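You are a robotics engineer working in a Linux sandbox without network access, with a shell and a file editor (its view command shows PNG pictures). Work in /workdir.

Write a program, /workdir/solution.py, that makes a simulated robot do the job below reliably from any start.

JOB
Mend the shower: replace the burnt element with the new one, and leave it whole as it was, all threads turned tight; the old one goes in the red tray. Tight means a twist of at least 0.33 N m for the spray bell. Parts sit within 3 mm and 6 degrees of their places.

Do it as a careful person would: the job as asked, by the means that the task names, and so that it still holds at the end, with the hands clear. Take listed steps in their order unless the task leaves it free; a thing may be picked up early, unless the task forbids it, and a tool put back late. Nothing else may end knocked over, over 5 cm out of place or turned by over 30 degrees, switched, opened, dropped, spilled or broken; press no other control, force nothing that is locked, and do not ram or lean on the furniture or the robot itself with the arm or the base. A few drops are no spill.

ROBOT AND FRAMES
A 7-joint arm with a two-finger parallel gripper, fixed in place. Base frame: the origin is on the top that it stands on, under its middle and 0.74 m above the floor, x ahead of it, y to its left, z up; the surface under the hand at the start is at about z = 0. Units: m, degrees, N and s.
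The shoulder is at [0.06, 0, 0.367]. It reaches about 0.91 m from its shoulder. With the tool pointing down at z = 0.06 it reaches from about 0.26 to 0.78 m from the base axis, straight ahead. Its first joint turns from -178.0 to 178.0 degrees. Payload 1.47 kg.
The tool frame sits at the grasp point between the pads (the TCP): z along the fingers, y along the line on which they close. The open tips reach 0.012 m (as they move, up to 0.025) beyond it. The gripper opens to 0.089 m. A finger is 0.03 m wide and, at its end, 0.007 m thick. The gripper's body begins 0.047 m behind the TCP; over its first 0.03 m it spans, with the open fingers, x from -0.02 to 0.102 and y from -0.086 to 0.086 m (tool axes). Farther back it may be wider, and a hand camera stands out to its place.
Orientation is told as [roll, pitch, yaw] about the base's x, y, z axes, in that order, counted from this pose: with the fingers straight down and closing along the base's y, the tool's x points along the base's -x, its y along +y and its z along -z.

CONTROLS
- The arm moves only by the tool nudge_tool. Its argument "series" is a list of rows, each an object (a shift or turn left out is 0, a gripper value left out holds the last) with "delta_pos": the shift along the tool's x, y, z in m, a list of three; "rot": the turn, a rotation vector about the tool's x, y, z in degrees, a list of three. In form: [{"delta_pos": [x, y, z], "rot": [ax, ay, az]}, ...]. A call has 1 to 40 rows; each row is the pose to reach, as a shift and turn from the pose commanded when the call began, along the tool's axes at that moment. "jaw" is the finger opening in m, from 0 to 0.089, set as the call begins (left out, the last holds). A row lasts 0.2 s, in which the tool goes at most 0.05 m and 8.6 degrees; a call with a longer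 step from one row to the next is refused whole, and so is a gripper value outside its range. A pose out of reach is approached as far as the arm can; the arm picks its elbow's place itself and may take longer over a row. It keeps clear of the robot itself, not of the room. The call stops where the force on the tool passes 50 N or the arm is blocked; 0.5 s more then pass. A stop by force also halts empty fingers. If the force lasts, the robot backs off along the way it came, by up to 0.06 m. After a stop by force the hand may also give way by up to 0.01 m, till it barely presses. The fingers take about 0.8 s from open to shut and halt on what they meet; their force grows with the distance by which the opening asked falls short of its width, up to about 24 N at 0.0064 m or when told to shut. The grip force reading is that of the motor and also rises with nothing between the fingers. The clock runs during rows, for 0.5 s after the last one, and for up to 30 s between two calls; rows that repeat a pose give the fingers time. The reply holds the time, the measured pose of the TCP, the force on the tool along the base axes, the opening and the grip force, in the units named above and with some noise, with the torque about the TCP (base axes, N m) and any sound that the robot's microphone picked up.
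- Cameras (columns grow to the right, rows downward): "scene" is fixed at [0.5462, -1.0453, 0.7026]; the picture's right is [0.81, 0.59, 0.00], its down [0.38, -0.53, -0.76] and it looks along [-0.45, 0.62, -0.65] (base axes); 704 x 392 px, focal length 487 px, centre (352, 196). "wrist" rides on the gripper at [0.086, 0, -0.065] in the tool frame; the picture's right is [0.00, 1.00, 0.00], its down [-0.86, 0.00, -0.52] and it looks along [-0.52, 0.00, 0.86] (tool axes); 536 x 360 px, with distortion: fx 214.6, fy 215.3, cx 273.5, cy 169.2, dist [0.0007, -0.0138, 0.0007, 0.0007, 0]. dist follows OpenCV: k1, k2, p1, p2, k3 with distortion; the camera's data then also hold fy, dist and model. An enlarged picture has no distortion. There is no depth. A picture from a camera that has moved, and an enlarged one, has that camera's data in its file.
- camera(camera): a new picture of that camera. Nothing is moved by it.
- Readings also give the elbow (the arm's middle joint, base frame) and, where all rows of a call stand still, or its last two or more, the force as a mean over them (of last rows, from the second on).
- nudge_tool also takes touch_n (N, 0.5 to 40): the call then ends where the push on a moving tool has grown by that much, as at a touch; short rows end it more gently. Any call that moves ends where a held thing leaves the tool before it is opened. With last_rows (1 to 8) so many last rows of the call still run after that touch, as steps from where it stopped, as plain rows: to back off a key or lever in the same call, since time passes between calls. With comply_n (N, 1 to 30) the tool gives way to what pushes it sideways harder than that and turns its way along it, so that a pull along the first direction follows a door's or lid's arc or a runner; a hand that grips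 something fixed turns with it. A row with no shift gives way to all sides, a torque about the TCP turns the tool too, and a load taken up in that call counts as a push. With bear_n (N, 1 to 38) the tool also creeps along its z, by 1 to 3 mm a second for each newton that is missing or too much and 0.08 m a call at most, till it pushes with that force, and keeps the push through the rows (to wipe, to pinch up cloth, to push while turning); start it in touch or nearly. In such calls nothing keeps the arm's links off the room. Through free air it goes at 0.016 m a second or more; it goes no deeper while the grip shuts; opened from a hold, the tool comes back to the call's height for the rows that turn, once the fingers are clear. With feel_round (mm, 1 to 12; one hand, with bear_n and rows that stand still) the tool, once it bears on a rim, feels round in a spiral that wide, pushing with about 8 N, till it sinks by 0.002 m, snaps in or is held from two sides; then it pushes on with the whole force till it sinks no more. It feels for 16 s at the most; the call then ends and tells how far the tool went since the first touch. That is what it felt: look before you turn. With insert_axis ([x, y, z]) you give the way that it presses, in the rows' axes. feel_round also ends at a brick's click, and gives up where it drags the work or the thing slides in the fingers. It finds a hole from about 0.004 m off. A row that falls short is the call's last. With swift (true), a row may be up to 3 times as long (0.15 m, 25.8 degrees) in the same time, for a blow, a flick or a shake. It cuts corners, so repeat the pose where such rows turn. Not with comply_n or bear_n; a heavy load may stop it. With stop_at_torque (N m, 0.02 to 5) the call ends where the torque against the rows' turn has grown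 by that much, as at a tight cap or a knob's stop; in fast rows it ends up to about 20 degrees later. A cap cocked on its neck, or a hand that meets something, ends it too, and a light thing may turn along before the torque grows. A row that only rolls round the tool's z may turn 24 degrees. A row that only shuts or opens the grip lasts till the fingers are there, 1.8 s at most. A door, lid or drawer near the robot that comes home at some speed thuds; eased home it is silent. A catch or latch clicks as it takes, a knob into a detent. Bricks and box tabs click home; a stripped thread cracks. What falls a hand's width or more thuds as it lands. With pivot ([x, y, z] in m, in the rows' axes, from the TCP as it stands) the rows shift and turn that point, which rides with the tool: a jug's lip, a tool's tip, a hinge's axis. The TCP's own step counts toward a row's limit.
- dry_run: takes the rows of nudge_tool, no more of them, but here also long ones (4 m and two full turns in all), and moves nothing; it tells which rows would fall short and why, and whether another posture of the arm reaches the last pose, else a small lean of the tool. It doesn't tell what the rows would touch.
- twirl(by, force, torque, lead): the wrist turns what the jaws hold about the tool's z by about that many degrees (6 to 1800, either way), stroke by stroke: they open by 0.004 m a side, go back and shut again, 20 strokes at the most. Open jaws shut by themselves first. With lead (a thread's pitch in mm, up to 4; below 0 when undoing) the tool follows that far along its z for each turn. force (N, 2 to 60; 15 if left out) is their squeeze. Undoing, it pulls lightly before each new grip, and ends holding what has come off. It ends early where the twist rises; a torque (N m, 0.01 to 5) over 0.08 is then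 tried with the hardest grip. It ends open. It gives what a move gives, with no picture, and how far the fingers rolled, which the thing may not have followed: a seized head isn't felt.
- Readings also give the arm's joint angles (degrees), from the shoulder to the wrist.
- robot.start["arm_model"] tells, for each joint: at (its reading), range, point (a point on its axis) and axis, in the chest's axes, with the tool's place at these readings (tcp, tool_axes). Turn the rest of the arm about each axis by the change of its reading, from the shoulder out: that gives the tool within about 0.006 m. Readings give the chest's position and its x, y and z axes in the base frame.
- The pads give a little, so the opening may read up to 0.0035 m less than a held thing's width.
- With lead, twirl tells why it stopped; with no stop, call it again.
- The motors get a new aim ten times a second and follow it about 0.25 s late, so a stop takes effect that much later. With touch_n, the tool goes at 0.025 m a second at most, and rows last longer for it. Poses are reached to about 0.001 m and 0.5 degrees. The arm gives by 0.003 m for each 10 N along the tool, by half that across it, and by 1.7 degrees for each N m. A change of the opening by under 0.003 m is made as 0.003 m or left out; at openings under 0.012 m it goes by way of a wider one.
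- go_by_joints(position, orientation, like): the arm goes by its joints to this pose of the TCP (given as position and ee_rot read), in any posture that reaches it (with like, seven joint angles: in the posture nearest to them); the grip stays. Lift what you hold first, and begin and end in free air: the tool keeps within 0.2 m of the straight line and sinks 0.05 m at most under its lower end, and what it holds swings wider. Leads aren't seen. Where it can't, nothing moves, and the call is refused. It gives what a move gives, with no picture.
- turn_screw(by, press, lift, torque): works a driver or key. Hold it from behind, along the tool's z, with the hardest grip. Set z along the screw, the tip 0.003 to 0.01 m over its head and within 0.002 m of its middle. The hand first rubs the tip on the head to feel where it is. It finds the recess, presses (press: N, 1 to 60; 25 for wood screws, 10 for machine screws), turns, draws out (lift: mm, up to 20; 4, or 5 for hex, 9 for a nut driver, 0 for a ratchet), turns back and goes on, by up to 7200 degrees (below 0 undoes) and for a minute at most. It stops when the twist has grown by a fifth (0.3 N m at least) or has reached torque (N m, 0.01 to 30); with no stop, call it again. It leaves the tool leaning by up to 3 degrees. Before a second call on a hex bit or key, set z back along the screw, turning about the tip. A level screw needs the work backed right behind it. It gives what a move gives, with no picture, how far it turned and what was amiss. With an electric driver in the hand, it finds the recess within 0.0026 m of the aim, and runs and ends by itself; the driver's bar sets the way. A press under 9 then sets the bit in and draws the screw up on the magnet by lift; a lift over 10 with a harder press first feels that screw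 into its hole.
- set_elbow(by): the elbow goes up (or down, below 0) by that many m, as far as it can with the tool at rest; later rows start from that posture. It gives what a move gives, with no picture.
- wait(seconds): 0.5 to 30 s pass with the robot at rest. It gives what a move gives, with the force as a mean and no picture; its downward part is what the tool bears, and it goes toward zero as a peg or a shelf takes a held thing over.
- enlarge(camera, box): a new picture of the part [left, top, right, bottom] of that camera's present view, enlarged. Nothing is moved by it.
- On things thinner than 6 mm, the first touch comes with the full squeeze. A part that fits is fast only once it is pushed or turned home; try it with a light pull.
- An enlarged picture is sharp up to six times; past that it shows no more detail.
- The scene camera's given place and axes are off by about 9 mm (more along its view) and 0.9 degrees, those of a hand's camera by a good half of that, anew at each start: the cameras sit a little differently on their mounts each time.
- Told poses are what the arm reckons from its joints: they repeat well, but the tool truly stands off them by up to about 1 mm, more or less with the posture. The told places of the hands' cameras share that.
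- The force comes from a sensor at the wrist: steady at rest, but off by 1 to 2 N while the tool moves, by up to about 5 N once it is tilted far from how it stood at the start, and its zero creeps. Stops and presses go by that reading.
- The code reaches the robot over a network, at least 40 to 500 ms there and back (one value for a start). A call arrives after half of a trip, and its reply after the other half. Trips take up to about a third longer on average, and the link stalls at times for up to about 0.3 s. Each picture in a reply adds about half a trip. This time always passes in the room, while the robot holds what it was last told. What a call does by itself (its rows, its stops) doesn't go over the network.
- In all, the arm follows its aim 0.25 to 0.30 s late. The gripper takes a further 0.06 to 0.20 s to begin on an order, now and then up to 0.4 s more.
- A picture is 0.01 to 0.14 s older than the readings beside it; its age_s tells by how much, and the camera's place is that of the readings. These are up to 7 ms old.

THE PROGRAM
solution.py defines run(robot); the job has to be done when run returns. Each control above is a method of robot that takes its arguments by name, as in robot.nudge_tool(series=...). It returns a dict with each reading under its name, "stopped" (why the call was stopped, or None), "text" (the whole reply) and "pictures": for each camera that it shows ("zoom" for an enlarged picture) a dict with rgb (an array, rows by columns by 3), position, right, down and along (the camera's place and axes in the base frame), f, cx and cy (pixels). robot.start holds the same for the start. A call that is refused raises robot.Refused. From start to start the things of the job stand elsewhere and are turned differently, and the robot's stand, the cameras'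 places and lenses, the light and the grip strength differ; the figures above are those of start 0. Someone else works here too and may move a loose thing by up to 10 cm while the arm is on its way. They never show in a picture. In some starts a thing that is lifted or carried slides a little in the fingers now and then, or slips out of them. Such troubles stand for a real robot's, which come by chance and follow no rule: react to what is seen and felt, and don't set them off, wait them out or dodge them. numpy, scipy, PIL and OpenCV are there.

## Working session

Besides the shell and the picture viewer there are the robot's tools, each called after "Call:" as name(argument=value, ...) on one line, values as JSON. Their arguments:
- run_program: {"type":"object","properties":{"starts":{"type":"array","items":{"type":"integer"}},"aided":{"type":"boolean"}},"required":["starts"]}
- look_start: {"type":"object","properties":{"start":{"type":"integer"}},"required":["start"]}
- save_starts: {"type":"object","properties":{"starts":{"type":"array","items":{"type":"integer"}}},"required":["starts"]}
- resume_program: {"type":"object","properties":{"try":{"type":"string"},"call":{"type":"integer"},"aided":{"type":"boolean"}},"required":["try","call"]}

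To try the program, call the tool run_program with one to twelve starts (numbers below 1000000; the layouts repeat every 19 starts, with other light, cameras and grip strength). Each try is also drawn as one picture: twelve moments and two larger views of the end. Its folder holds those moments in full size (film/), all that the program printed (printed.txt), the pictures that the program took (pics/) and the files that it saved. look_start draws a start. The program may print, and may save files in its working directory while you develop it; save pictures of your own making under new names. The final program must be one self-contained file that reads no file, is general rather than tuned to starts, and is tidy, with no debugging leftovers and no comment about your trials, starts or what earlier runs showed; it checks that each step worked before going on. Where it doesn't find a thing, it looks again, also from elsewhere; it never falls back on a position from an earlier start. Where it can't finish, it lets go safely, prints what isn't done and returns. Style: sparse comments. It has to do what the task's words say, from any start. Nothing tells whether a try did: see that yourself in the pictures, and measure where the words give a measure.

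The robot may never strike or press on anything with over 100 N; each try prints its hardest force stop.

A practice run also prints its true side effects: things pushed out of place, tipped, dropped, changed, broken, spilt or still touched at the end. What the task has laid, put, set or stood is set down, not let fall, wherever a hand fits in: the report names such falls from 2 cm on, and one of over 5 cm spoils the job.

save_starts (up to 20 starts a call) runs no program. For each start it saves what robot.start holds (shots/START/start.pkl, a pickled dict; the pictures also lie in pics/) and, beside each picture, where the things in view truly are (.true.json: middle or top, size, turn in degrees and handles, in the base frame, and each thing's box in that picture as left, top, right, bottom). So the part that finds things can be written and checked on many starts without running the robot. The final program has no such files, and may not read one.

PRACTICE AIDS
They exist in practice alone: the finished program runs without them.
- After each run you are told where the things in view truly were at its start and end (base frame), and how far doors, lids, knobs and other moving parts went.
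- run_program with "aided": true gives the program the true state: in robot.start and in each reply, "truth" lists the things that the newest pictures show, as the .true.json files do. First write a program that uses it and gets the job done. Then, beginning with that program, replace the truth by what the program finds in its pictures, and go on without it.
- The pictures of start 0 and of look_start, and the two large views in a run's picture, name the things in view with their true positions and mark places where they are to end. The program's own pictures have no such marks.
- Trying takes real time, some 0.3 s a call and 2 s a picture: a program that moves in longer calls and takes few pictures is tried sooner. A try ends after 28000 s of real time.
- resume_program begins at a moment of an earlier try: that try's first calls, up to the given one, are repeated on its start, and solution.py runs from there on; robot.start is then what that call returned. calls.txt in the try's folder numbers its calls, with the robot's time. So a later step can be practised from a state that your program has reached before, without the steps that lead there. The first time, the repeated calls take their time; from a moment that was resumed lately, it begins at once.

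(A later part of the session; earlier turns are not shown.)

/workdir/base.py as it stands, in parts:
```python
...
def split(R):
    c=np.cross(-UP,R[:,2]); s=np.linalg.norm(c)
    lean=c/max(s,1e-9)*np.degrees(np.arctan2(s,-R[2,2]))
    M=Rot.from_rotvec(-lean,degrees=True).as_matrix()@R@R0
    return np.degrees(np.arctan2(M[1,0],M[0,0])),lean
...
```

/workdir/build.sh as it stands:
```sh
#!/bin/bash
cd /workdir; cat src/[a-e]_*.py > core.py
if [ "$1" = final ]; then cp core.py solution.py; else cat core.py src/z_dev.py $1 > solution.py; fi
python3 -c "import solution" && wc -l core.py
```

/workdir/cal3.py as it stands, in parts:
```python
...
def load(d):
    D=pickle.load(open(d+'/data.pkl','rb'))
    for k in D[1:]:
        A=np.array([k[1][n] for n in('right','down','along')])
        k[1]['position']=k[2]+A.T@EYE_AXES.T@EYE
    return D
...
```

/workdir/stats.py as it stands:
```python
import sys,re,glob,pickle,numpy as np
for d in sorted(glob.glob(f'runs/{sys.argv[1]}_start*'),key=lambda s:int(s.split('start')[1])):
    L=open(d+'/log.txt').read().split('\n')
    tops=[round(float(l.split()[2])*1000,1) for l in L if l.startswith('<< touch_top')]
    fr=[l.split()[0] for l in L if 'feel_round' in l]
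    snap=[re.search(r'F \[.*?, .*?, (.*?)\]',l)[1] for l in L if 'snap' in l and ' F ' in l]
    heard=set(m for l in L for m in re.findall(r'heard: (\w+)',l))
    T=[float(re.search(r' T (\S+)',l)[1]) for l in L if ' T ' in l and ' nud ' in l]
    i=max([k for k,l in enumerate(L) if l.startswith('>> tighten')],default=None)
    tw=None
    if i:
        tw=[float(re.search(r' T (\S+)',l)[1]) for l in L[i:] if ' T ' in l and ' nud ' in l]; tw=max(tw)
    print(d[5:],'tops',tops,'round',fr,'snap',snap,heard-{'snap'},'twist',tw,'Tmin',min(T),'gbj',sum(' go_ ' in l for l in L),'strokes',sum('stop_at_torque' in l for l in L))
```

Call:
run_program(starts=[118,119,120,121,122,123,124,125,126,127,128,129], aided=true)

```text
start 118: the program ran to its end; ended at 524 s after 248 calls; force stops 0; side effects: none; picture: runs/028_start118/film.png
truly, at the start (base frame, m): new element middle [0.348, -0.537, 0.015], turned -110.0 degrees; spray bell middle [0.184, -0.452, 0.105], turned -45.0 degrees; scrap tray top [0.265, -0.631, 0.004], turned -26.0 degrees
truly, at the end (base frame, m): spray bell middle [0.184, -0.452, 0.106], turned -136.0 degrees; burnt element middle [0.265, -0.632, 0.028], turned -45.0 degrees; scrap tray top [0.265, -0.631, 0.004], turned -26.0 degrees; shower leaflet middle [0.357, -0.264, 0.133], turned -61.0 degrees; red tray middle [0.265, -0.631, 0.011], turned -26.0 degrees
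The shower is mended.

start 119: the program ran to its end; ended at 496 s after 253 calls; force stops 0; side effects: none; picture: runs/028_start119/film.png
truly, at the start (base frame, m): new element middle [0.365, -0.444, 0.015], turned 33.0 degrees; spray bell middle [0.219, -0.417, 0.105], turned -45.0 degrees; scrap tray top [0.25, -0.668, 0.004], turned 6.0 degrees; shower leaflet middle [0.418, -0.216, 0.133], turned -49.0 degrees
truly, at the end (base frame, m): spray bell middle [0.219, -0.417, 0.106], turned -100.0 degrees; burnt element middle [0.25, -0.668, 0.028], turned -45.0 degrees; scrap tray top [0.25, -0.668, 0.004], turned 6.0 degrees; shower leaflet middle [0.418, -0.216, 0.133], turned -49.0 degrees; red tray middle [0.25, -0.668, 0.011], turned 6.0 degrees
[109s c57] SETBACK in set_down the spray bell slipped out of the fingers <spray bell [  92.  -530.2  188.4] t0 h7>
The shower is mended.

start 120: the program ran to its end; ended at 550 s after 249 calls; force stops 0; side effects: none; picture: runs/028_start120/film.png
truly, at the start (base frame, m): new element middle [0.402, -0.449, 0.015], turned -74.0 degrees; spray bell middle [0.29, -0.417, 0.105], turned -45.0 degrees; scrap tray top [0.458, -0.57, 0.004], turned 157.0 degrees
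truly, at the end (base frame, m): spray bell middle [0.29, -0.417, 0.106], turned -137.0 degrees; burnt element middle [0.459, -0.572, 0.028], turned -46.0 degrees; scrap tray top [0.458, -0.57, 0.004], turned 157.0 degrees; shower leaflet middle [0.544, -0.327, 0.133], turned -35.0 degrees; red tray middle [0.458, -0.57, 0.011], turned 157.0 degrees
The shower is mended.

start 121: the program ran to its end; ended at 485 s after 261 calls; force stops 0; side effects: none; picture: runs/028_start121/film.png
truly, at the start (base frame, m): new element middle [0.419, -0.535, 0.015], turned 103.0 degrees; spray bell middle [0.29, -0.488, 0.105], turned -45.0 degrees; scrap tray top [0.594, -0.615, 0.004], turned -52.0 degrees
truly, at the end (base frame, m): spray bell middle [0.29, -0.488, 0.106], turned -132.0 degrees; burnt element middle [0.601, -0.625, 0.028], turned -48.0 degrees; scrap tray top [0.594, -0.615, 0.004], turned -52.0 degrees; shower leaflet middle [0.452, -0.289, 0.133], turned -61.0 degrees; red tray middle [0.594, -0.615, 0.011], turned -52.0 degrees
[350s c196] SETBACK in close_on the fingers didn't close on the spray bell 
The shower is mended.

start 122: the program ran to its end; ended at 517 s after 264 calls; force stops 0; side effects: none; picture: runs/028_start122/film.png
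truly, at the start (base frame, m): new element middle [0.731, -0.331, 0.015], turned -2.0 degrees; spray bell middle [0.45, -0.24, 0.105], turned 0.0 degrees; scrap tray top [0.723, -0.224, 0.004], turned -18.0 degrees
truly, at the end (base frame, m): spray bell middle [0.45, -0.24, 0.106], turned -93.0 degrees; burnt element middle [0.723, -0.222, 0.028], turned 2.0 degrees; scrap tray top [0.723, -0.224, 0.004], turned -18.0 degrees; shower leaflet middle [0.542, 0.033, 0.133], turned 16.0 degrees; red tray middle [0.723, -0.224, 0.011], turned -18.0 degrees
The shower is mended.

start 123: the program ran to its end; ended at 483 s after 249 calls; force stops 0; side effects: none; picture: runs/028_start123/film.png
truly, at the start (base frame, m): new element middle [0.222, -0.548, 0.015], turned -123.0 degrees; spray bell middle [0.29, -0.417, 0.105], turned -45.0 degrees; scrap tray top [0.382, -0.621, 0.004], turned -85.0 degrees; shower leaflet middle [0.474, -0.23, 0.133], turned -42.0 degrees
truly, at the end (base frame, m): spray bell middle [0.29, -0.417, 0.106], turned -129.0 degrees; burnt element middle [0.383, -0.621, 0.028], turned -45.0 degrees; scrap tray top [0.382, -0.621, 0.004], turned -85.0 degrees; shower leaflet middle [0.474, -0.23, 0.133], turned -42.0 degrees; red tray middle [0.382, -0.621, 0.011], turned -85.0 degrees
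The shower is mended.

start 124: the program ran to its end; ended at 498 s after 253 calls; force stops 0; side effects: none; picture: runs/028_start124/film.png
truly, at the start (base frame, m): new element middle [0.526, 0.347, 0.015], turned 17.0 degrees; spray bell middle [0.573, 0.276, 0.105], turned -135.0 degrees; scrap tray top [0.401, 0.106, 0.004], turned 164.0 degrees
truly, at the end (base frame, m): spray bell middle [0.573, 0.276, 0.106], turned 34.0 degrees; burnt element middle [0.402, 0.106, 0.028], turned -136.0 degrees; scrap tray top [0.401, 0.106, 0.004], turned 164.0 degrees; shower leaflet middle [0.704, 0.048, 0.133], turned -143.0 degrees; red tray middle [0.401, 0.106, 0.011], turned 164.0 degrees
The shower is mended.

start 125: the program ran to its end; ended at 587 s after 254 calls; force stops 0; side effects: none; picture: runs/028_start125/film.png
truly, at the start (base frame, m): new element middle [0.284, -0.458, 0.015], turned -135.0 degrees; spray bell middle [0.219, -0.346, 0.105], turned -45.0 degrees; scrap tray top [0.442, -0.494, 0.004], turned -36.0 degrees; shower leaflet middle [0.423, -0.195, 0.133], turned -39.0 degrees
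truly, at the end (base frame, m): spray bell middle [0.219, -0.346, 0.106], turned -132.0 degrees; burnt element middle [0.444, -0.495, 0.028], turned -45.0 degrees; scrap tray top [0.442, -0.494, 0.004], turned -36.0 degrees; shower leaflet middle [0.423, -0.195, 0.133], turned -39.0 degrees; red tray middle [0.442, -0.494, 0.011], turned -36.0 degrees
The shower is mended.

start 126: the program ran to its end; ended at 536 s after 250 calls; force stops 0; side effects: none; picture: runs/028_start126/film.png
truly, at the start (base frame, m): new element middle [0.084, -0.481, 0.015], turned -85.0 degrees; spray bell middle [0.149, -0.417, 0.105], turned -45.0 degrees; scrap tray top [0.304, -0.66, 0.004], turned -71.0 degrees; shower leaflet middle [0.33, -0.315, 0.133], turned -46.0 degrees
truly, at the end (base frame, m): spray bell middle [0.149, -0.417, 0.106], turned -119.0 degrees; burnt element middle [0.303, -0.659, 0.028], turned -45.0 degrees; scrap tray top [0.304, -0.66, 0.004], turned -71.0 degrees; shower leaflet middle [0.33, -0.315, 0.133], turned -46.0 degrees; red tray middle [0.304, -0.66, 0.011], turned -71.0 degrees
The shower is mended.

start 127: the program ran to its end; ended at 524 s after 257 calls; force stops 0; side effects: none; picture: runs/028_start127/film.png
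truly, at the start (base frame, m): new element middle [0.302, -0.571, 0.015], turned 149.0 degrees; spray bell middle [0.184, -0.382, 0.105], turned -45.0 degrees; scrap tray top [0.403, -0.628, 0.004], turned -37.0 degrees
truly, at the end (base frame, m): spray bell middle [0.184, -0.382, 0.106], turned 154.0 degrees; burnt element middle [0.405, -0.629, 0.028], turned -39.0 degrees; scrap tray top [0.403, -0.628, 0.004], turned -37.0 degrees; shower leaflet middle [0.439, -0.289, 0.133], turned -44.0 degrees; red tray middle [0.403, -0.628, 0.011], turned -37.0 degrees
[331s c171] SETBACK in take the cover is no longer where it was seen 
The shower is mended.

start 128: the program ran to its end; ended at 470 s after 247 calls; force stops 0; side effects: none; picture: runs/028_start128/film.png
truly, at the start (base frame, m): new element middle [0.277, -0.517, 0.015], turned 26.0 degrees; spray bell middle [0.255, -0.382, 0.105], turned -45.0 degrees; scrap tray top [0.414, -0.547, 0.004], turned -54.0 degrees; red tray middle [0.414, -0.547, 0.011], turned -54.0 degrees
truly, at the end (base frame, m): spray bell middle [0.255, -0.382, 0.106], turned -131.0 degrees; burnt element middle [0.413, -0.548, 0.028], turned -45.0 degrees; scrap tray top [0.414, -0.548, 0.004], turned -54.0 degrees; red tray middle [0.414, -0.548, 0.011], turned -54.0 degrees; shower leaflet middle [0.552, -0.261, 0.133], turned -29.0 degrees
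The shower is mended.

start 129: the program ran to its end; ended at 489 s after 250 calls; force stops 0; side effects: none; picture: runs/028_start129/film.png
truly, at the start (base frame, m): new element middle [0.307, -0.47, 0.015], turned -58.0 degrees; spray bell middle [0.219, -0.417, 0.105], turned -45.0 degrees; scrap tray top [0.372, -0.574, 0.004], turned 43.0 degrees; shower leaflet middle [0.47, -0.315, 0.133], turned -33.0 degrees
truly, at the end (base frame, m): spray bell middle [0.219, -0.417, 0.106], turned -136.0 degrees; burnt element middle [0.372, -0.574, 0.028], turned -45.0 degrees; scrap tray top [0.372, -0.574, 0.004], turned 43.0 degrees; shower leaflet middle [0.47, -0.315, 0.133], turned -33.0 degrees; red tray middle [0.372, -0.574, 0.011], turned 43.0 degrees
The shower is mended.
```

```bash
cd /workdir && python3 stats.py 028; grep -c leant runs/028*/log.txt | tr '\n' ' '; grep -n -B22 -A14 "SETBACK" runs/028_start121/log.txt | grep -v "~ aim" | cut -c1-220
```

```text
028_start118 tops [0.5, -0.1, 0.2, 1.5, 0.1, -0.1, 9.3, 0.5] round [] snap ['17.92'] {'pop'} twist 0.47 Tmin -0.2 gbj 0 strokes 4
028_start119 tops [0.3, -0.2, 0.1, 1.3, 0.1, -0.2, 9.1, 0.5] round [] snap ['15.78'] {'thud', 'pop'} twist 0.5 Tmin -0.2 gbj 0 strokes 4
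028_start120 tops [0.7, 0.0, 0.5, 1.8, 0.5, 0.1, 9.8, 0.7] round [] snap ['17.68'] {'pop'} twist 0.51 Tmin -0.18 gbj 0 strokes 4
028_start121 tops [0.6, -0.1, -0.1, 1.4, 0.0, 0.0, 9.1, 0.4] round [] snap ['15.93'] {'pop'} twist 0.5 Tmin -0.19 gbj 0 strokes 4
028_start122 tops [0.6, 0.2, 0.5, 1.7, 0.5, 0.3, 9.6, 0.8] round [] snap ['19.16'] {'pop'} twist 0.45 Tmin -0.21 gbj 0 strokes 4
028_start123 tops [0.9, 0.2, 0.7, 2.0, 0.6, 0.5, 9.9, 1.0] round [] snap ['17.47'] {'pop'} twist 0.47 Tmin -0.07 gbj 0 strokes 4
028_start124 tops [0.6, 0.1, 0.4, 1.5, 0.4, 0.0, 9.5, 0.8] round [] snap ['17.17'] {'pop'} twist 0.52 Tmin -0.21 gbj 0 strokes 4
028_start125 tops [0.8, 0.3, 0.7, 2.0, 0.9, 0.2, 9.6, 0.9] round [] snap ['17.36'] {'pop'} twist 0.49 Tmin -0.16 gbj 0 strokes 4
028_start126 tops [0.5, -0.1, 0.4, 1.3, 0.1, -0.1, 9.3, 0.5] round [] snap ['14.68'] {'pop'} twist 0.49 Tmin -0.16 gbj 0 strokes 4
028_start127 tops [0.4, 0.0, 0.1, 1.5, 0.1, -0.1, 9.5, 0.4] round [] snap ['16.11'] {'pop'} twist 0.48 Tmin -0.16 gbj 0 strokes 4
028_start128 tops [0.3, -0.3, 0.1, 1.0, -0.1, -0.2, 9.2, 0.2] round [] snap ['18.76'] {'pop'} twist 0.48 Tmin -0.2 gbj 0 strokes 4
028_start129 tops [0.1, -0.5, 0.0, 1.0, -0.3, -0.5, 8.9, 0.0] round [] snap ['19.25'] {'pop'} twist 0.52 Tmin -0.16 gbj 0 strokes 4
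runs/028_start118/log.txt:0 runs/028_start119/log.txt:0 runs/028_start120/log.txt:0 runs/028_start121/log.txt:0 runs/028_start122/log.txt:0 runs/028_start123/log.txt:0 runs/028_start124/log.txt:0 runs/028_start125/log.txt:0 runs/028_start126/log.txt:0 runs/028_start127/log.txt:0 runs/028_start128/log.txt:0 runs/028_start129/log.txt:0 577-<< fit_part (<spray bell [ 100.4 -559.3   43. ] t0 h-0>,0.7803)
578-<< inspect <spray bell [ 100.4 -559.3   43. ] t0 h-0>
579-<< find <spray bell [ 100.4 -559.3   43. ] t0 h-0>
580-<< upright <spray bell [ 100.4 -559.3   43. ] t0 h-0>
581->> take <spray bell [ 100.4 -559.3   43. ] t0 h-0> .
582-190 341.4 nud 4  [0.0997, -0.5593, 0.1422] [-0.2, 0.0, 94.3] F [0.2, -0.3, -0.6] T 0.0 o 0.0887 q [-96, 31, 11, 106, -8, 42, 5] 
584->> inspect <spray bell [ 100.4 -559.3   43. ] t0 h-0>
585-191 enlarge {'camera': 'wrist', 'box': [69, 24, 470, 293]}
586-<< fit_part (<spray bell [ 100.4 -559.3   43. ] t0 h-0>,0.7789)
587-<< inspect <spray bell [ 100.4 -559.3   43. ] t0 h-0>
588->> close_on <spray bell [ 100.4 -559.3   43. ] t0 h-0> <grasp w0.0525 o0.072 c0.00 spin0 lean0>
589-192 343.0 nud 1 {'jaw': 0.0725} [0.0999, -0.5593, 0.1423] [-0.2, 0.0, 94.3] F [0.38, -0.46, -0.68] T -0.01 o 0.0728 q [-96, 31, 11, 106, -8, 42, 5] 
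591-193 344.0 nud 2  [0.0999, -0.5595, 0.1159] [-0.2, 0.0, 94.3] F [0.3, -0.3, -0.4] T 0.0 o 0.0728 q [-95, 34, 10, 106, -9, 39, 5] 
593-194 346.1 nud 8 {'touch_n': 6} [0.1004, -0.559, 0.0924] [-0.2, -0.1, 94.3] F [0.7, -1.1, -0.7] T 0.0 o 0.0728 q [-96, 37, 10, 106, -10, 37, 6] 
595-195 347.9 nud 1 {'jaw': 0.0} [0.1004, -0.5593, 0.0927] [-0.1, 0.0, 94.3] F [0.75, -0.68, -0.65] T 0.0 o 0.0 q [-96, 37, 10, 106, -10, 37, 6] 
597-196 349.5 nud 1 {'jaw': 0.0725} [0.1004, -0.5593, 0.0926] [-0.1, 0.0, 94.3] F [0.75, -0.69, -0.65] T 0.0 o 0.0721 q [-96, 37, 10, 106, -10, 37, 6] 
599:## SETBACK in close_on the fingers didn't close on the spray bell 
600->> free_hand
601-197 350.7 nud 3  [0.1003, -0.5588, 0.1323] [-0.2, 0.0, 94.3] F [0.8, -0.2, -0.5] T 0.0 o 0.0721 q [-96, 32, 11, 106, -9, 41, 5] 
603->> bell_on
604->> fetch spray bell .
605->> take_off spray bell
606-<< take_off False
607->> upright spray bell .
608->> find spray bell
609->> hover [ 0.1004 -0.5593  0.043 ] 0.1300
610-198 352.2 nud 4  [0.1001, -0.5593, 0.1728] [-0.2, 0.0, 94.3] F [0.9, -0.5, -0.8] T 0.0 o 0.0721 q [-96, 28, 11, 105, -7, 46, 4] 
612-199 353.4 nud 1 {'jaw': 0.089} [0.1001, -0.5593, 0.1727] [-0.2, 0.0, 94.3] F [0.73, -0.42, -0.99] T 0.0 o 0.0887 q [-96, 28, 11, 105, -7, 46, 4] 
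```

```bash
cd /workdir && rm -rf old/src_028 && cp -r src old/src_028 && ./build.sh final && cmp core.py solution.py && grep -n "truth\|open(\|pickle\|print(" solution.py; awk 'length>120' solution.py | wc -l; grep -n "#" solution.py; python3 -m pyflakes solution.py 2>&1 | head
```

```text
1542 core.py
1538:            print(f"Stopped: {setback}. Not done: {', '.join(list(steps)[number:])}.")
1541:        print("The shower is mended.")
0
16:SLIDE = 0.012       # room left under a carried part, in case it slides in the fingers
19:LEAD = 0.003        # of the bell's thread, a turn
20:STROKE = 280.0      # degrees that the wrist turns the bell in one grip
38:# ---------------------------------------------------------------- geometry
145:    width: float        # where it is gripped from above
146:    grip_depth: float   # of the fingertips below its top
147:    waist: float        # height at which it is gripped to be turned over
148:    holds: tuple        # (height, width) of the grips across it as it lies, the best first
253:# ---------------------------------------------------------------- pictures
428:# ---------------------------------------------------------------- finding things
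594:# ---------------------------------------------------------------- the arm
829:# ---------------------------------------------------------------- grasps
909:# ---------------------------------------------------------------- the workbench
1027:        # The looks don't cover the top of the shower, so the next try feels there first.
1209:# ---------------------------------------------------------------- the job
python3.13: No module named pyflakes
```

Call:
run_program(starts=[1000,1001,1002,1003,1004,1005,1006,1007,1008,1009,1010,1011])

```text
start 1000: the program ran to its end; ended at 540 s after 289 calls; force stops 0; side effects: none; picture: runs/029_start1000/film.png
truly, at the start (base frame, m): new element middle [0.084, -0.481, 0.015], turned -85.0 degrees; spray bell middle [0.149, -0.417, 0.105], turned -45.0 degrees; scrap tray top [0.304, -0.66, 0.004], turned -71.0 degrees; shower leaflet middle [0.33, -0.315, 0.133], turned -46.0 degrees
truly, at the end (base frame, m): spray bell middle [0.149, -0.417, 0.106], turned -130.0 degrees; burnt element middle [0.304, -0.661, 0.028], turned -45.0 degrees; scrap tray top [0.304, -0.66, 0.004], turned -71.0 degrees; shower leaflet middle [0.33, -0.315, 0.133], turned -46.0 degrees; red tray middle [0.304, -0.66, 0.011], turned -71.0 degrees
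The shower is mended.

start 1001: the program ran to its end; ended at 450 s after 248 calls; force stops 0; side effects: none; picture: runs/029_start1001/film.png
truly, at the start (base frame, m): new element middle [0.302, -0.571, 0.015], turned 149.0 degrees; spray bell middle [0.184, -0.382, 0.105], turned -45.0 degrees; scrap tray top [0.403, -0.628, 0.004], turned -36.0 degrees; shower leaflet middle [0.439, -0.289, 0.133], turned -44.0 degrees
truly, at the end (base frame, m): spray bell middle [0.184, -0.382, 0.106], turned 155.0 degrees; burnt element middle [0.406, -0.63, 0.028], turned -41.0 degrees; scrap tray top [0.403, -0.628, 0.004], turned -36.0 degrees; shower leaflet middle [0.439, -0.289, 0.133], turned -44.0 degrees; red tray middle [0.403, -0.628, 0.011], turned -36.0 degrees
The shower is mended.

start 1002: the program ran to its end; ended at 493 s after 252 calls; force stops 0; side effects: none; picture: runs/029_start1002/film.png
truly, at the start (base frame, m): new element middle [0.277, -0.517, 0.015], turned 26.0 degrees; spray bell middle [0.255, -0.382, 0.105], turned -45.0 degrees; scrap tray top [0.414, -0.547, 0.004], turned -54.0 degrees; shower leaflet middle [0.552, -0.261, 0.133], turned -29.0 degrees
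truly, at the end (base frame, m): spray bell middle [0.255, -0.382, 0.106], turned -133.0 degrees; burnt element middle [0.414, -0.548, 0.028], turned -45.0 degrees; scrap tray top [0.414, -0.548, 0.004], turned -54.0 degrees; red tray middle [0.414, -0.548, 0.011], turned -54.0 degrees; shower leaflet middle [0.552, -0.261, 0.133], turned -29.0 degrees
The shower is mended.

start 1003: the program ran to its end; ended at 741 s after 366 calls; force stops 0; side effects: shower bell on the floor; picture: runs/029_start1003/film.png
truly, at the start (base frame, m): new element middle [0.308, -0.47, 0.015], turned -58.0 degrees; spray bell middle [0.219, -0.417, 0.105], turned -45.0 degrees; scrap tray top [0.373, -0.574, 0.004], turned 43.0 degrees
truly, at the end (base frame, m): heating chamber cover middle [0.22, -0.418, 0.09], turned -47.0 degrees; spray bell middle [-0.191, -1.081, -0.701], turned 30.0 degrees; burnt element middle [0.373, -0.574, 0.028], turned -39.0 degrees; scrap tray top [0.373, -0.574, 0.004], turned 43.0 degrees
Stopped: the spray bell isn't found. Not done: screw the spray bell on tight.

start 1004: the program ran to its end; ended at 504 s after 252 calls; force stops 0; side effects: none; picture: runs/029_start1004/film.png
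truly, at the start (base frame, m): new element middle [0.657, -0.197, 0.015], turned 107.0 degrees; spray bell middle [0.5, -0.24, 0.105], turned 0.0 degrees; scrap tray top [0.821, -0.168, 0.004], turned -24.0 degrees; shower leaflet middle [0.571, 0.021, 0.133], turned -2.0 degrees
truly, at the end (base frame, m): spray bell middle [0.5, -0.24, 0.106], turned -91.0 degrees; burnt element middle [0.833, -0.169, 0.028], turned 5.0 degrees; scrap tray top [0.821, -0.168, 0.004], turned -24.0 degrees; shower leaflet middle [0.571, 0.021, 0.133], turned -2.0 degrees; red tray middle [0.821, -0.168, 0.011], turned -24.0 degrees
The shower is mended.

start 1005: the program ran to its end; ended at 471 s after 253 calls; force stops 0; side effects: none; picture: runs/029_start1005/film.png
truly, at the start (base frame, m): new element middle [0.345, -0.505, 0.015], turned -156.0 degrees; spray bell middle [0.149, -0.417, 0.105], turned -45.0 degrees; scrap tray top [0.245, -0.598, 0.004], turned -26.0 degrees
truly, at the end (base frame, m): spray bell middle [0.149, -0.417, 0.106], turned 150.0 degrees; burnt element middle [0.244, -0.599, 0.028], turned -44.0 degrees; scrap tray top [0.245, -0.598, 0.004], turned -26.0 degrees; shower leaflet middle [0.337, -0.268, 0.133], turned -41.0 degrees; red tray middle [0.245, -0.598, 0.011], turned -26.0 degrees
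The shower is mended.

start 1006: the program ran to its end; ended at 468 s after 253 calls; force stops 0; side effects: none; picture: runs/029_start1006/film.png
truly, at the start (base frame, m): new element middle [0.337, -0.564, 0.015], turned 170.0 degrees; spray bell middle [0.29, -0.346, 0.105], turned -45.0 degrees; scrap tray top [0.454, -0.45, 0.004], turned 4.0 degrees
truly, at the end (base frame, m): spray bell middle [0.29, -0.346, 0.106], turned -139.0 degrees; burnt element middle [0.455, -0.45, 0.028], turned -45.0 degrees; scrap tray top [0.454, -0.45, 0.004], turned 4.0 degrees; red tray middle [0.454, -0.45, 0.011], turned 4.0 degrees; shower leaflet middle [0.586, -0.243, 0.133], turned -38.0 degrees
The shower is mended.

start 1007: the program ran to its end; ended at 464 s after 249 calls; force stops 0; side effects: none; picture: runs/029_start1007/film.png
truly, at the start (base frame, m): new element middle [0.128, -0.567, 0.015], turned -64.0 degrees; spray bell middle [0.219, -0.488, 0.105], turned -45.0 degrees; scrap tray top [0.301, -0.647, 0.004], turned 48.0 degrees
truly, at the end (base frame, m): spray bell middle [0.219, -0.488, 0.106], turned -130.0 degrees; burnt element middle [0.3, -0.65, 0.028], turned -44.0 degrees; scrap tray top [0.301, -0.647, 0.004], turned 48.0 degrees; red tray middle [0.301, -0.647, 0.011], turned 48.0 degrees; shower leaflet middle [0.427, -0.304, 0.133], turned -38.0 degrees
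The shower is mended.

start 1008: the program ran to its end; ended at 488 s after 246 calls; force stops 0; side effects: none; picture: runs/029_start1008/film.png
truly, at the start (base frame, m): new element middle [0.324, -0.521, 0.015], turned -179.0 degrees; spray bell middle [0.184, -0.382, 0.105], turned -45.0 degrees; scrap tray top [0.409, -0.603, 0.004], turned -64.0 degrees; shower leaflet middle [0.352, -0.143, 0.133], turned -40.0 degrees
truly, at the end (base frame, m): spray bell middle [0.184, -0.382, 0.106], turned 155.0 degrees; burnt element middle [0.409, -0.604, 0.028], turned -45.0 degrees; scrap tray top [0.409, -0.603, 0.004], turned -64.0 degrees; shower leaflet middle [0.352, -0.143, 0.133], turned -40.0 degrees; red tray middle [0.409, -0.603, 0.011], turned -64.0 degrees
The shower is mended.

start 1009: the program ran to its end; ended at 544 s after 250 calls; force stops 0; side effects: none; picture: runs/029_start1009/film.png
truly, at the start (base frame, m): new element middle [0.186, -0.478, 0.015], turned 25.0 degrees; spray bell middle [0.219, -0.346, 0.105], turned -45.0 degrees; scrap tray top [0.392, -0.617, 0.004], turned -42.0 degrees; shower leaflet middle [0.423, -0.109, 0.133], turned -52.0 degrees
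truly, at the end (base frame, m): spray bell middle [0.219, -0.346, 0.106], turned 132.0 degrees; burnt element middle [0.392, -0.617, 0.028], turned -45.0 degrees; scrap tray top [0.392, -0.617, 0.004], turned -42.0 degrees; shower leaflet middle [0.423, -0.109, 0.133], turned -52.0 degrees; red tray middle [0.392, -0.617, 0.011], turned -42.0 degrees
The shower is mended.

start 1010: the program ran to its end; ended at 462 s after 249 calls; force stops 0; side effects: none; picture: runs/029_start1010/film.png
truly, at the start (base frame, m): new element middle [0.4, -0.458, 0.015], turned -123.0 degrees; spray bell middle [0.29, -0.346, 0.105], turned -45.0 degrees; scrap tray top [0.468, -0.585, 0.004], turned -14.0 degrees
truly, at the end (base frame, m): spray bell middle [0.29, -0.346, 0.106], turned -134.0 degrees; burnt element middle [0.468, -0.589, 0.028], turned -45.0 degrees; scrap tray top [0.468, -0.585, 0.004], turned -14.0 degrees; shower leaflet middle [0.413, -0.154, 0.133], turned -53.0 degrees; red tray middle [0.468, -0.585, 0.011], turned -14.0 degrees
The shower is mended.

start 1011: the program ran to its end; ended at 939 s after 448 calls; force stops 0; side effects: none; picture: runs/029_start1011/film.png
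truly, at the start (base frame, m): new element middle [0.348, -0.537, 0.015], turned -110.0 degrees; spray bell middle [0.184, -0.452, 0.105], turned -45.0 degrees; scrap tray top [0.265, -0.631, 0.004], turned -26.0 degrees
truly, at the end (base frame, m): spray bell middle [0.184, -0.452, 0.106], turned -80.0 degrees; burnt element middle [0.265, -0.632, 0.028], turned -45.0 degrees; scrap tray top [0.265, -0.631, 0.004], turned -26.0 degrees; shower leaflet middle [0.357, -0.264, 0.133], turned -61.0 degrees; red tray middle [0.265, -0.631, 0.011], turned -26.0 degrees
The shower is mended.
```

View /workdir/runs/029_start1003/film.png

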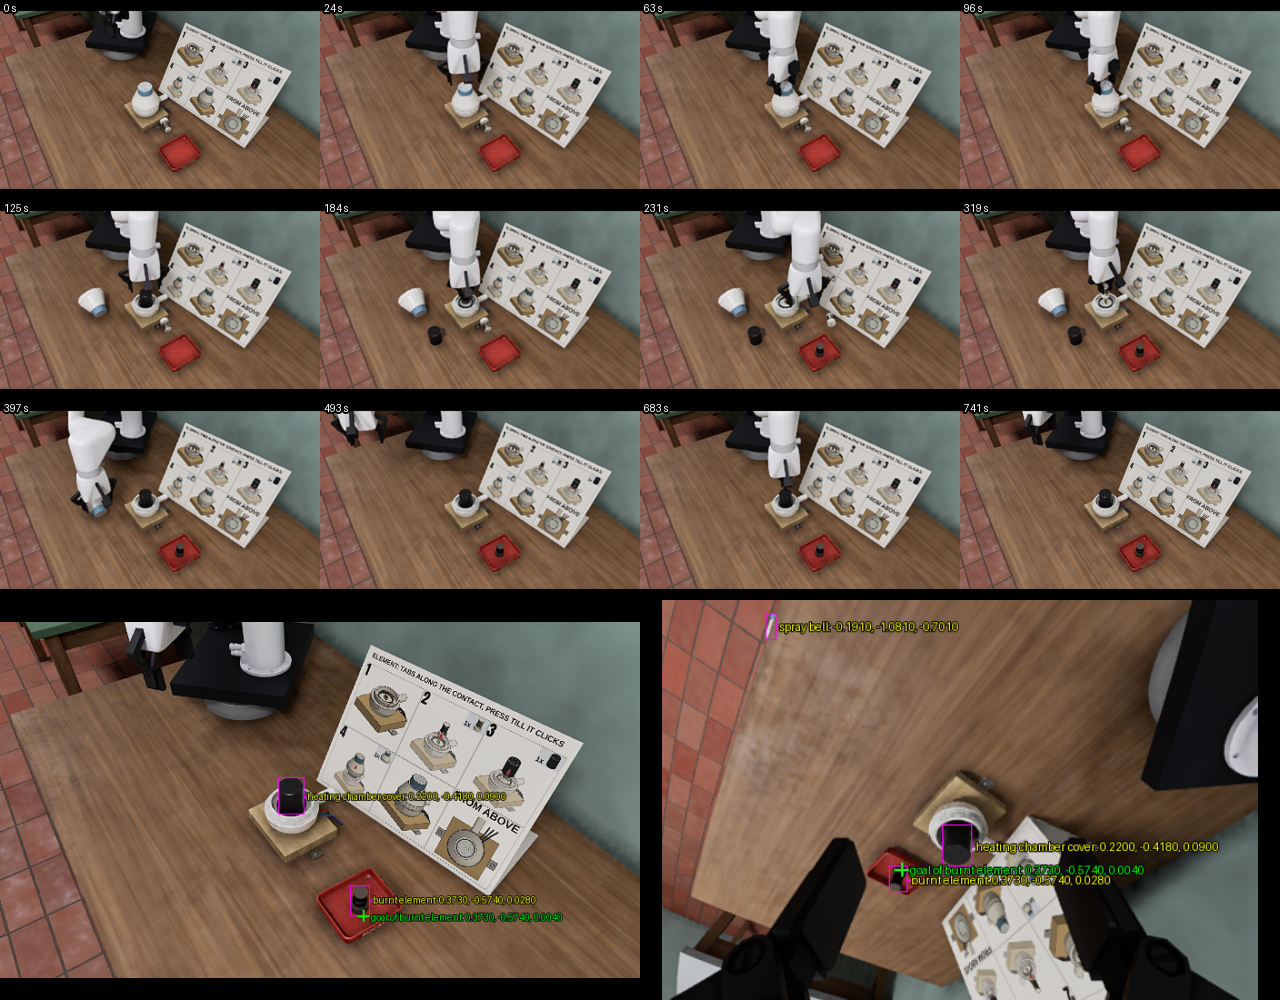

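```bash
cd /workdir && ls runs/029_start1003 runs/029_start1003/pics | head -80 | tr '\n' ' '; echo; sed -n 185,235p runs/029_start1003/calls.txt | cut -c1-220
```

```text
runs/029_start1003: calls.txt film film.png pics printed.txt solution.py  runs/029_start1003/pics: 000_scene.json 000_scene.png 000_wrist.json 000_wrist.png 003_zoom.json 003_zoom.png 006_zoom.json 006_zoom.png 007_zoom.json 007_zoom.png 010_zoom.json 010_zoom.png 011_zoom.json 011_zoom.png 014_zoom.json 014_zoom.png 015_zoom.json 015_zoom.png 017_zoom.json 017_zoom.png 020_zoom.json 020_zoom.png 022_zoom.json 022_zoom.png 076_zoom.json 076_zoom.png 077_zoom.json 077_zoom.png 097_zoom.json 097_zoom.png 101_zoom.json 101_zoom.png 116_zoom.json 116_zoom.png 122_zoom.json 122_zoom.png 124_zoom.json 124_zoom.png 128_zoom.json 128_zoom.png 129_zoom.json 129_zoom.png 131_zoom.json 131_zoom.png 142_zoom.json 142_zoom.png 143_zoom.json 143_zoom.png 146_zoom.json 146_zoom.png 158_zoom.json 158_zoom.png 161_zoom.json 161_zoom.png 162_zoom.json 162_zoom.png 164_zoom.json 164_zoom.png 178_zoom.json 178_zoom.png 183_zoom.json 183_zoom.png 184_zoom.json 184_zoom.png 186_zoom.json 186_zoom.png 194_zoom.json 194_zoom.png 215_zoom.json 215_zoom.png 216_zoom.json 
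185 359.7 s nudge_tool
186 362.8 s nudge_tool
187 364.7 s nudge_tool
188 366.4 s nudge_tool
189 369.6 s nudge_tool
190 369.9 s enlarge
191 374.5 s nudge_tool
192 377.5 s nudge_tool
193 378.9 s nudge_tool
194 380.6 s nudge_tool
195 382.1 s nudge_tool
196 383.8 s nudge_tool
197 386.3 s nudge_tool
198 387.6 s nudge_tool
199 390.4 s nudge_tool
200 392.2 s nudge_tool
201 392.7 s enlarge
202 393.7 s enlarge
203 397.4 s nudge_tool
204 397.7 s enlarge
205 399.5 s nudge_tool
206 400.7 s nudge_tool
207 403.2 s nudge_tool
208 405.6 s nudge_tool
209 407.3 s nudge_tool
210 412.1 s nudge_tool
211 413.6 s set_elbow
212 417.0 s nudge_tool
213 418.6 s nudge_tool
214 420.7 s nudge_tool
215 421.1 s enlarge
216 425.7 s nudge_tool
217 427.2 s nudge_tool
218 427.5 s enlarge
219 428.7 s enlarge
220 434.0 s nudge_tool
221 434.4 s enlarge
222 436.2 s nudge_tool
223 437.6 s nudge_tool
224 440.1 s nudge_tool
225 442.1 s nudge_tool
226 443.8 s nudge_tool
227 445.3 s nudge_tool
228 449.3 s nudge_tool
229 450.8 s nudge_tool
230 455.0 s nudge_tool
231 457.0 s nudge_tool
232 457.3 s enlarge
233 458.2 s enlarge
234 460.4 s nudge_tool
235 460.8 s enlarge
```

```bash
cd /workdir && ls runs/029_start1003/pics/*.png | sed 's/.*\///; s/_zoom.png//' | tr '\n' ' '; sed -n 235,275p runs/029_start1003/calls.txt | tr '\n' ';'; python3 - <<'E'
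import glob,cv2,numpy as np,json
fs=sorted(glob.glob('/workdir/runs/029_start1003/pics/*_zoom.png'))
fs=[f for f in fs if 214<=int(f.split('/')[-1][:3])<=285][:16]
ims=[]
for f in fs:
    im=cv2.resize(cv2.imread(f),(400,268)); j=json.load(open(f[:-3]+'json'))
    cv2.putText(im,f.split('/')[-1][:3]+' '+str(np.round(j['position'],2)),(4,16),0,0.5,(0,255,255),1); ims.append(im)
while len(ims)%4: ims.append(ims[0]*0)
cv2.imwrite('/workdir/v/a.png',np.vstack([np.hstack(ims[i:i+4]) for i in range(0,len(ims),4)]))
E
```

```text
000_scene.png 000_wrist.png 003 006 007 010 011 014 015 017 020 022 076 077 097 101 116 122 124 128 129 131 142 143 146 158 161 162 164 178 183 184 186 194 215 216 219 226 238 239 242 254 257 258 260 272 273 275 286 288 290 292 295 303 305 308 310 312 321 323 325 327 329 338 340 342 344 346 355 357 359 361 363 372 374 376 378 380 389 391 393 395 397 406 408 410 412 414 235 460.8 s enlarge;236 462.8 s nudge_tool;237 464.0 s nudge_tool;238 466.7 s nudge_tool;239 468.7 s nudge_tool;240 470.4 s nudge_tool;241 472.4 s nudge_tool;242 473.9 s nudge_tool;243 476.4 s nudge_tool;244 478.3 s nudge_tool;245 478.7 s enlarge;246 480.9 s nudge_tool;247 481.3 s enlarge;248 484.3 s nudge_tool;249 484.7 s enlarge;250 488.6 s nudge_tool;251 489.0 s enlarge;252 492.8 s nudge_tool;253 493.1 s enlarge;254 495.0 s nudge_tool;255 499.3 s nudge_tool;256 501.3 s nudge_tool;257 506.4 s nudge_tool;258 507.7 s nudge_tool;259 511.7 s nudge_tool;260 513.6 s nudge_tool;261 514.1 s enlarge;262 516.8 s nudge_tool;263 517.1 s enlarge;264 520.3 s nudge_tool;265 520.6 s enlarge;266 524.4 s nudge_tool;267 524.7 s enlarge;268 528.5 s nudge_tool;269 528.9 s enlarge;270 530.7 s nudge_tool;271 533.9 s nudge_tool;272 535.8 s nudge_tool;273 541.0 s nudge_tool;274 542.2 s nudge_tool;275 546.3 s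 nudge_tool;
```

View /workdir/v/a.png

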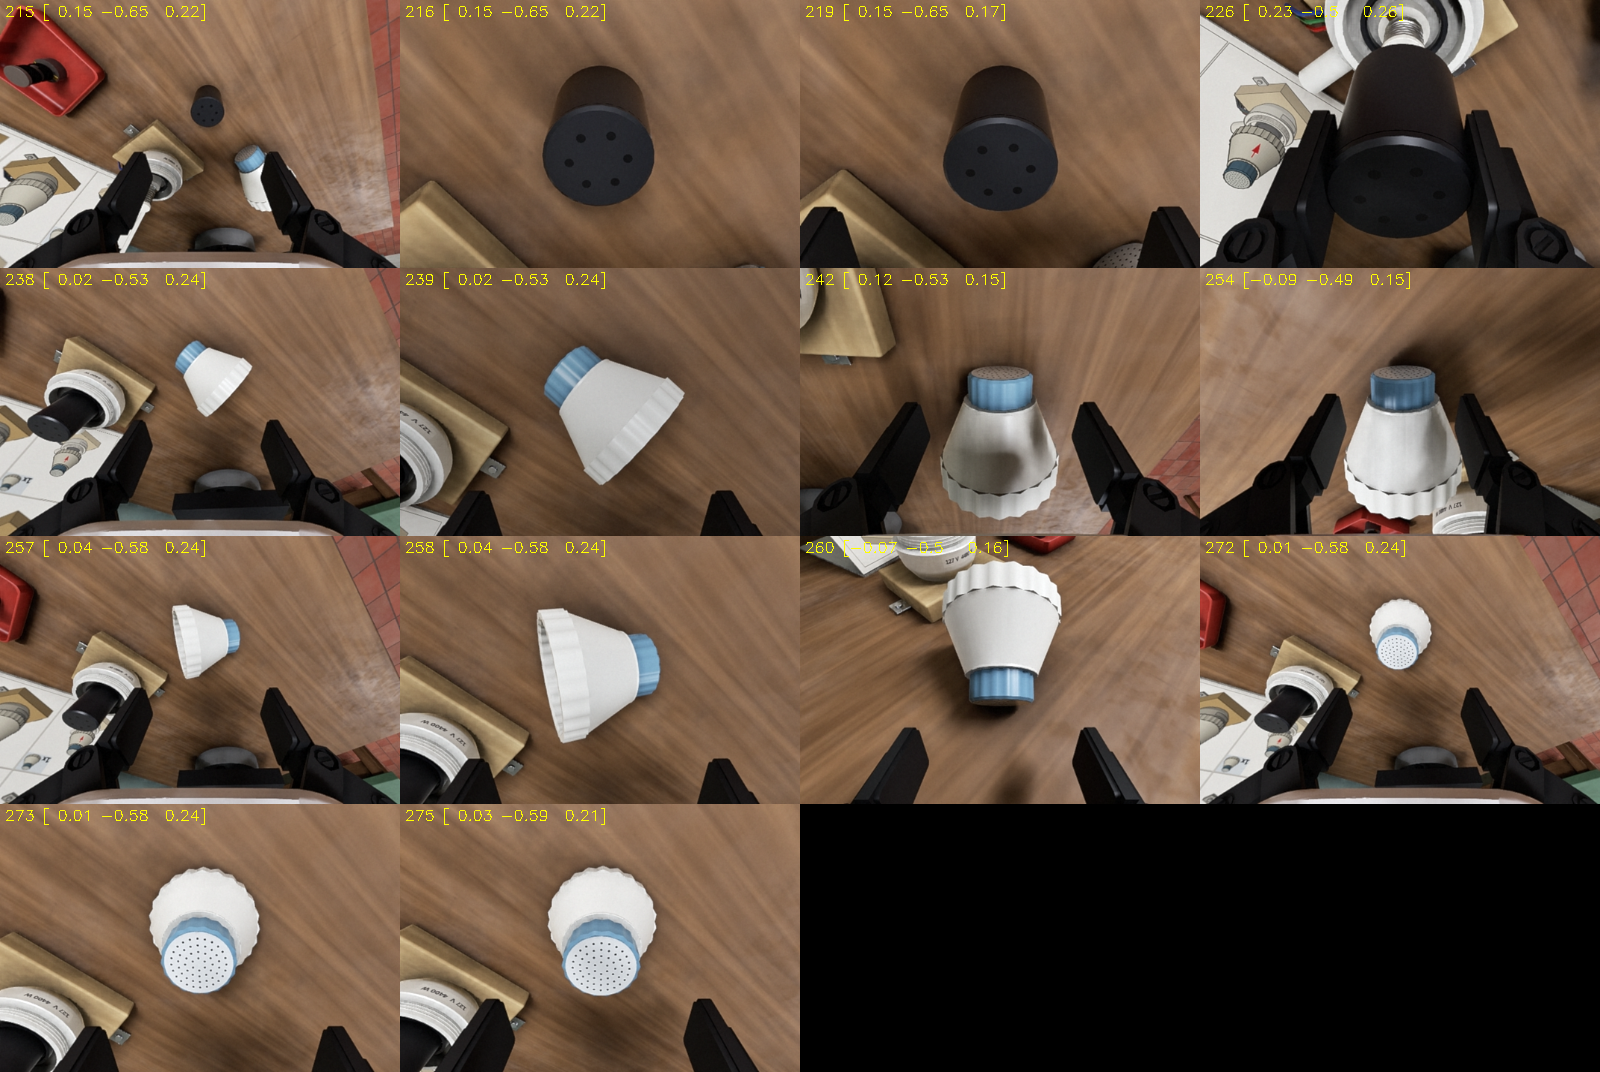

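```bash
cd /workdir && python3 - <<'E'
import glob,cv2,numpy as np,json
fs=sorted(glob.glob('/workdir/runs/029_start1003/pics/*_zoom.png'))
fs=[f for f in fs if 286<=int(f.split('/')[-1][:3])<=295][:6]
ims=[]
for f in fs:
    im=cv2.resize(cv2.imread(f),(500,335)); j=json.load(open(f[:-3]+'json'))
    cv2.putText(im,f.split('/')[-1][:3]+' '+str(np.round(j['position'],2)),(4,16),0,0.5,(0,255,255),1); ims.append(im)
while len(ims)%3: ims.append(ims[0]*0)
cv2.imwrite('/workdir/v/a.png',np.vstack([np.hstack(ims[i:i+3]) for i in range(0,len(ims),3)]))
E
cp solution.py old/final_029.py
cat > solution.py <<'E'
def run(robot):
    s = robot.start
    print({k: s[k] for k in s if k not in ('pictures', 'arm_model', 'truth', 'text')}); print(s['text'][:900])
    for t in s.get('truth', []): print(t['name'], t.get('middle'))
    r = robot.camera(camera='scene')
    for t in r.get('truth', []): print(t['name'], t.get('middle'))
E
```

```text
(no output)
```

View /workdir/v/a.png

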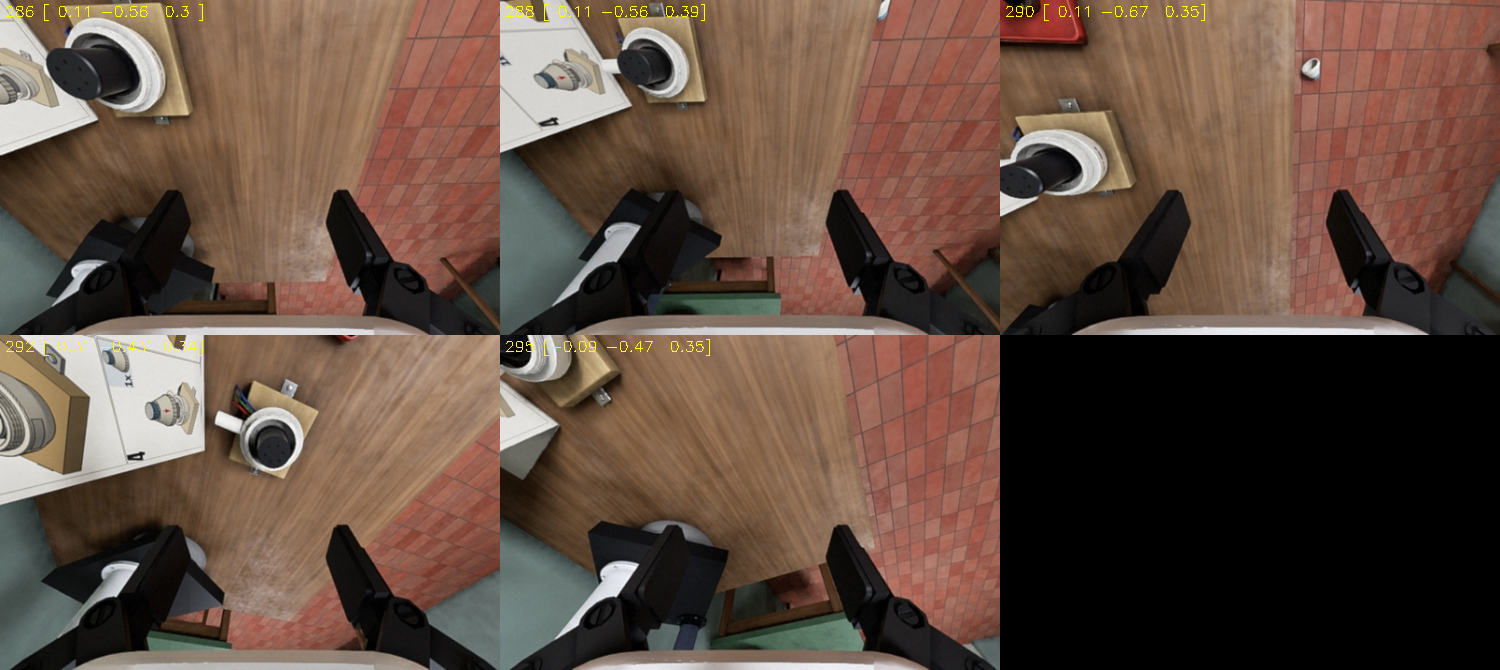

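Call:
resume_program(try="029_start1003", call=241, aided=true)

```text
start 1003: the program ran to its end; ended at 473 s after 1 calls; force stops 0; side effects: shower bell on the floor; picture: runs/030_start1003/film.png
truly, at the start (base frame, m): new element middle [0.308, -0.47, 0.015], turned -58.0 degrees; spray bell middle [0.219, -0.417, 0.105], turned -45.0 degrees; scrap tray top [0.373, -0.574, 0.004], turned 43.0 degrees
truly, at the end (base frame, m): heating chamber cover middle [0.22, -0.418, 0.09], turned -47.0 degrees; spray bell middle [-0.24, -0.612, -0.14], turned -124.0 degrees; burnt element middle [0.373, -0.574, 0.028], turned -39.0 degrees; scrap tray top [0.373, -0.574, 0.004], turned 43.0 degrees; red tray middle [0.373, -0.574, 0.011], turned 43.0 degrees
{'stopped': 'stopped in row 6: the held thing left the tool; the commanded pose is now the measured one', 'time': 472.4, 'position': [0.0479, -0.4948, 0.2369], 'ee_rot': [0.1, 0.1, 99.8], 'wrist_force': [-0.1, 0.2, 0.0], 'torque': [-0.03, 0.0, 0.02], 'opening': 0.0281, 'gripper_force': 2.1, 'joint angles': [-62.4, 12.5, -30.3, 119.2, 8.1, 50.1, -17.0], 'elbow': [0.0859, -0.108, 0.6431], "joints allow a turn about the tool's z of": [220.0, -160.0], 'chest position': [0.0002, 0.0001, 0.367], 'chest axes': [[1.0, 0.0, 0.0], [0.0, 1.0, 0.0], [0.0, 0.0, 1.0]], 'heard': 'thud', 'stopped in row 6': 'the held thing left the tool; the commanded pose is now the measured one'}
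time: 472.4
position: [0.0479, -0.4948, 0.2369]
ee_rot: [0.1, 0.1, 99.8]
wrist_force: [-0.1, 0.2, 0.0]
torque: [-0.03, 0.0, 0.02]
opening: 0.0281
gripper_force: 2.1
joint angles: [-62.4, 12.5, -30.3, 119.2, 8.1, 50.1, -17.0]
elbow: [0.0859, -0.108, 0.6431]
joints allow a turn about the tool's z of: [220.0, -160.0]
chest position: [0.0002, 0.0001, 0.367]
chest axes: [[1.0, 0.0, 0.0], [0.0, 1.0, 0.0], [0.0, 0.0, 1.0]]
heard: thud
stopped in row 6: the held thing left the tool; the commanded pose is now the measured one
new element None
spray bell None
scrap tray None
red tray None
heating chamber cover None
new element None
spray bell None
burnt element None
scrap tray None
red tray None
```

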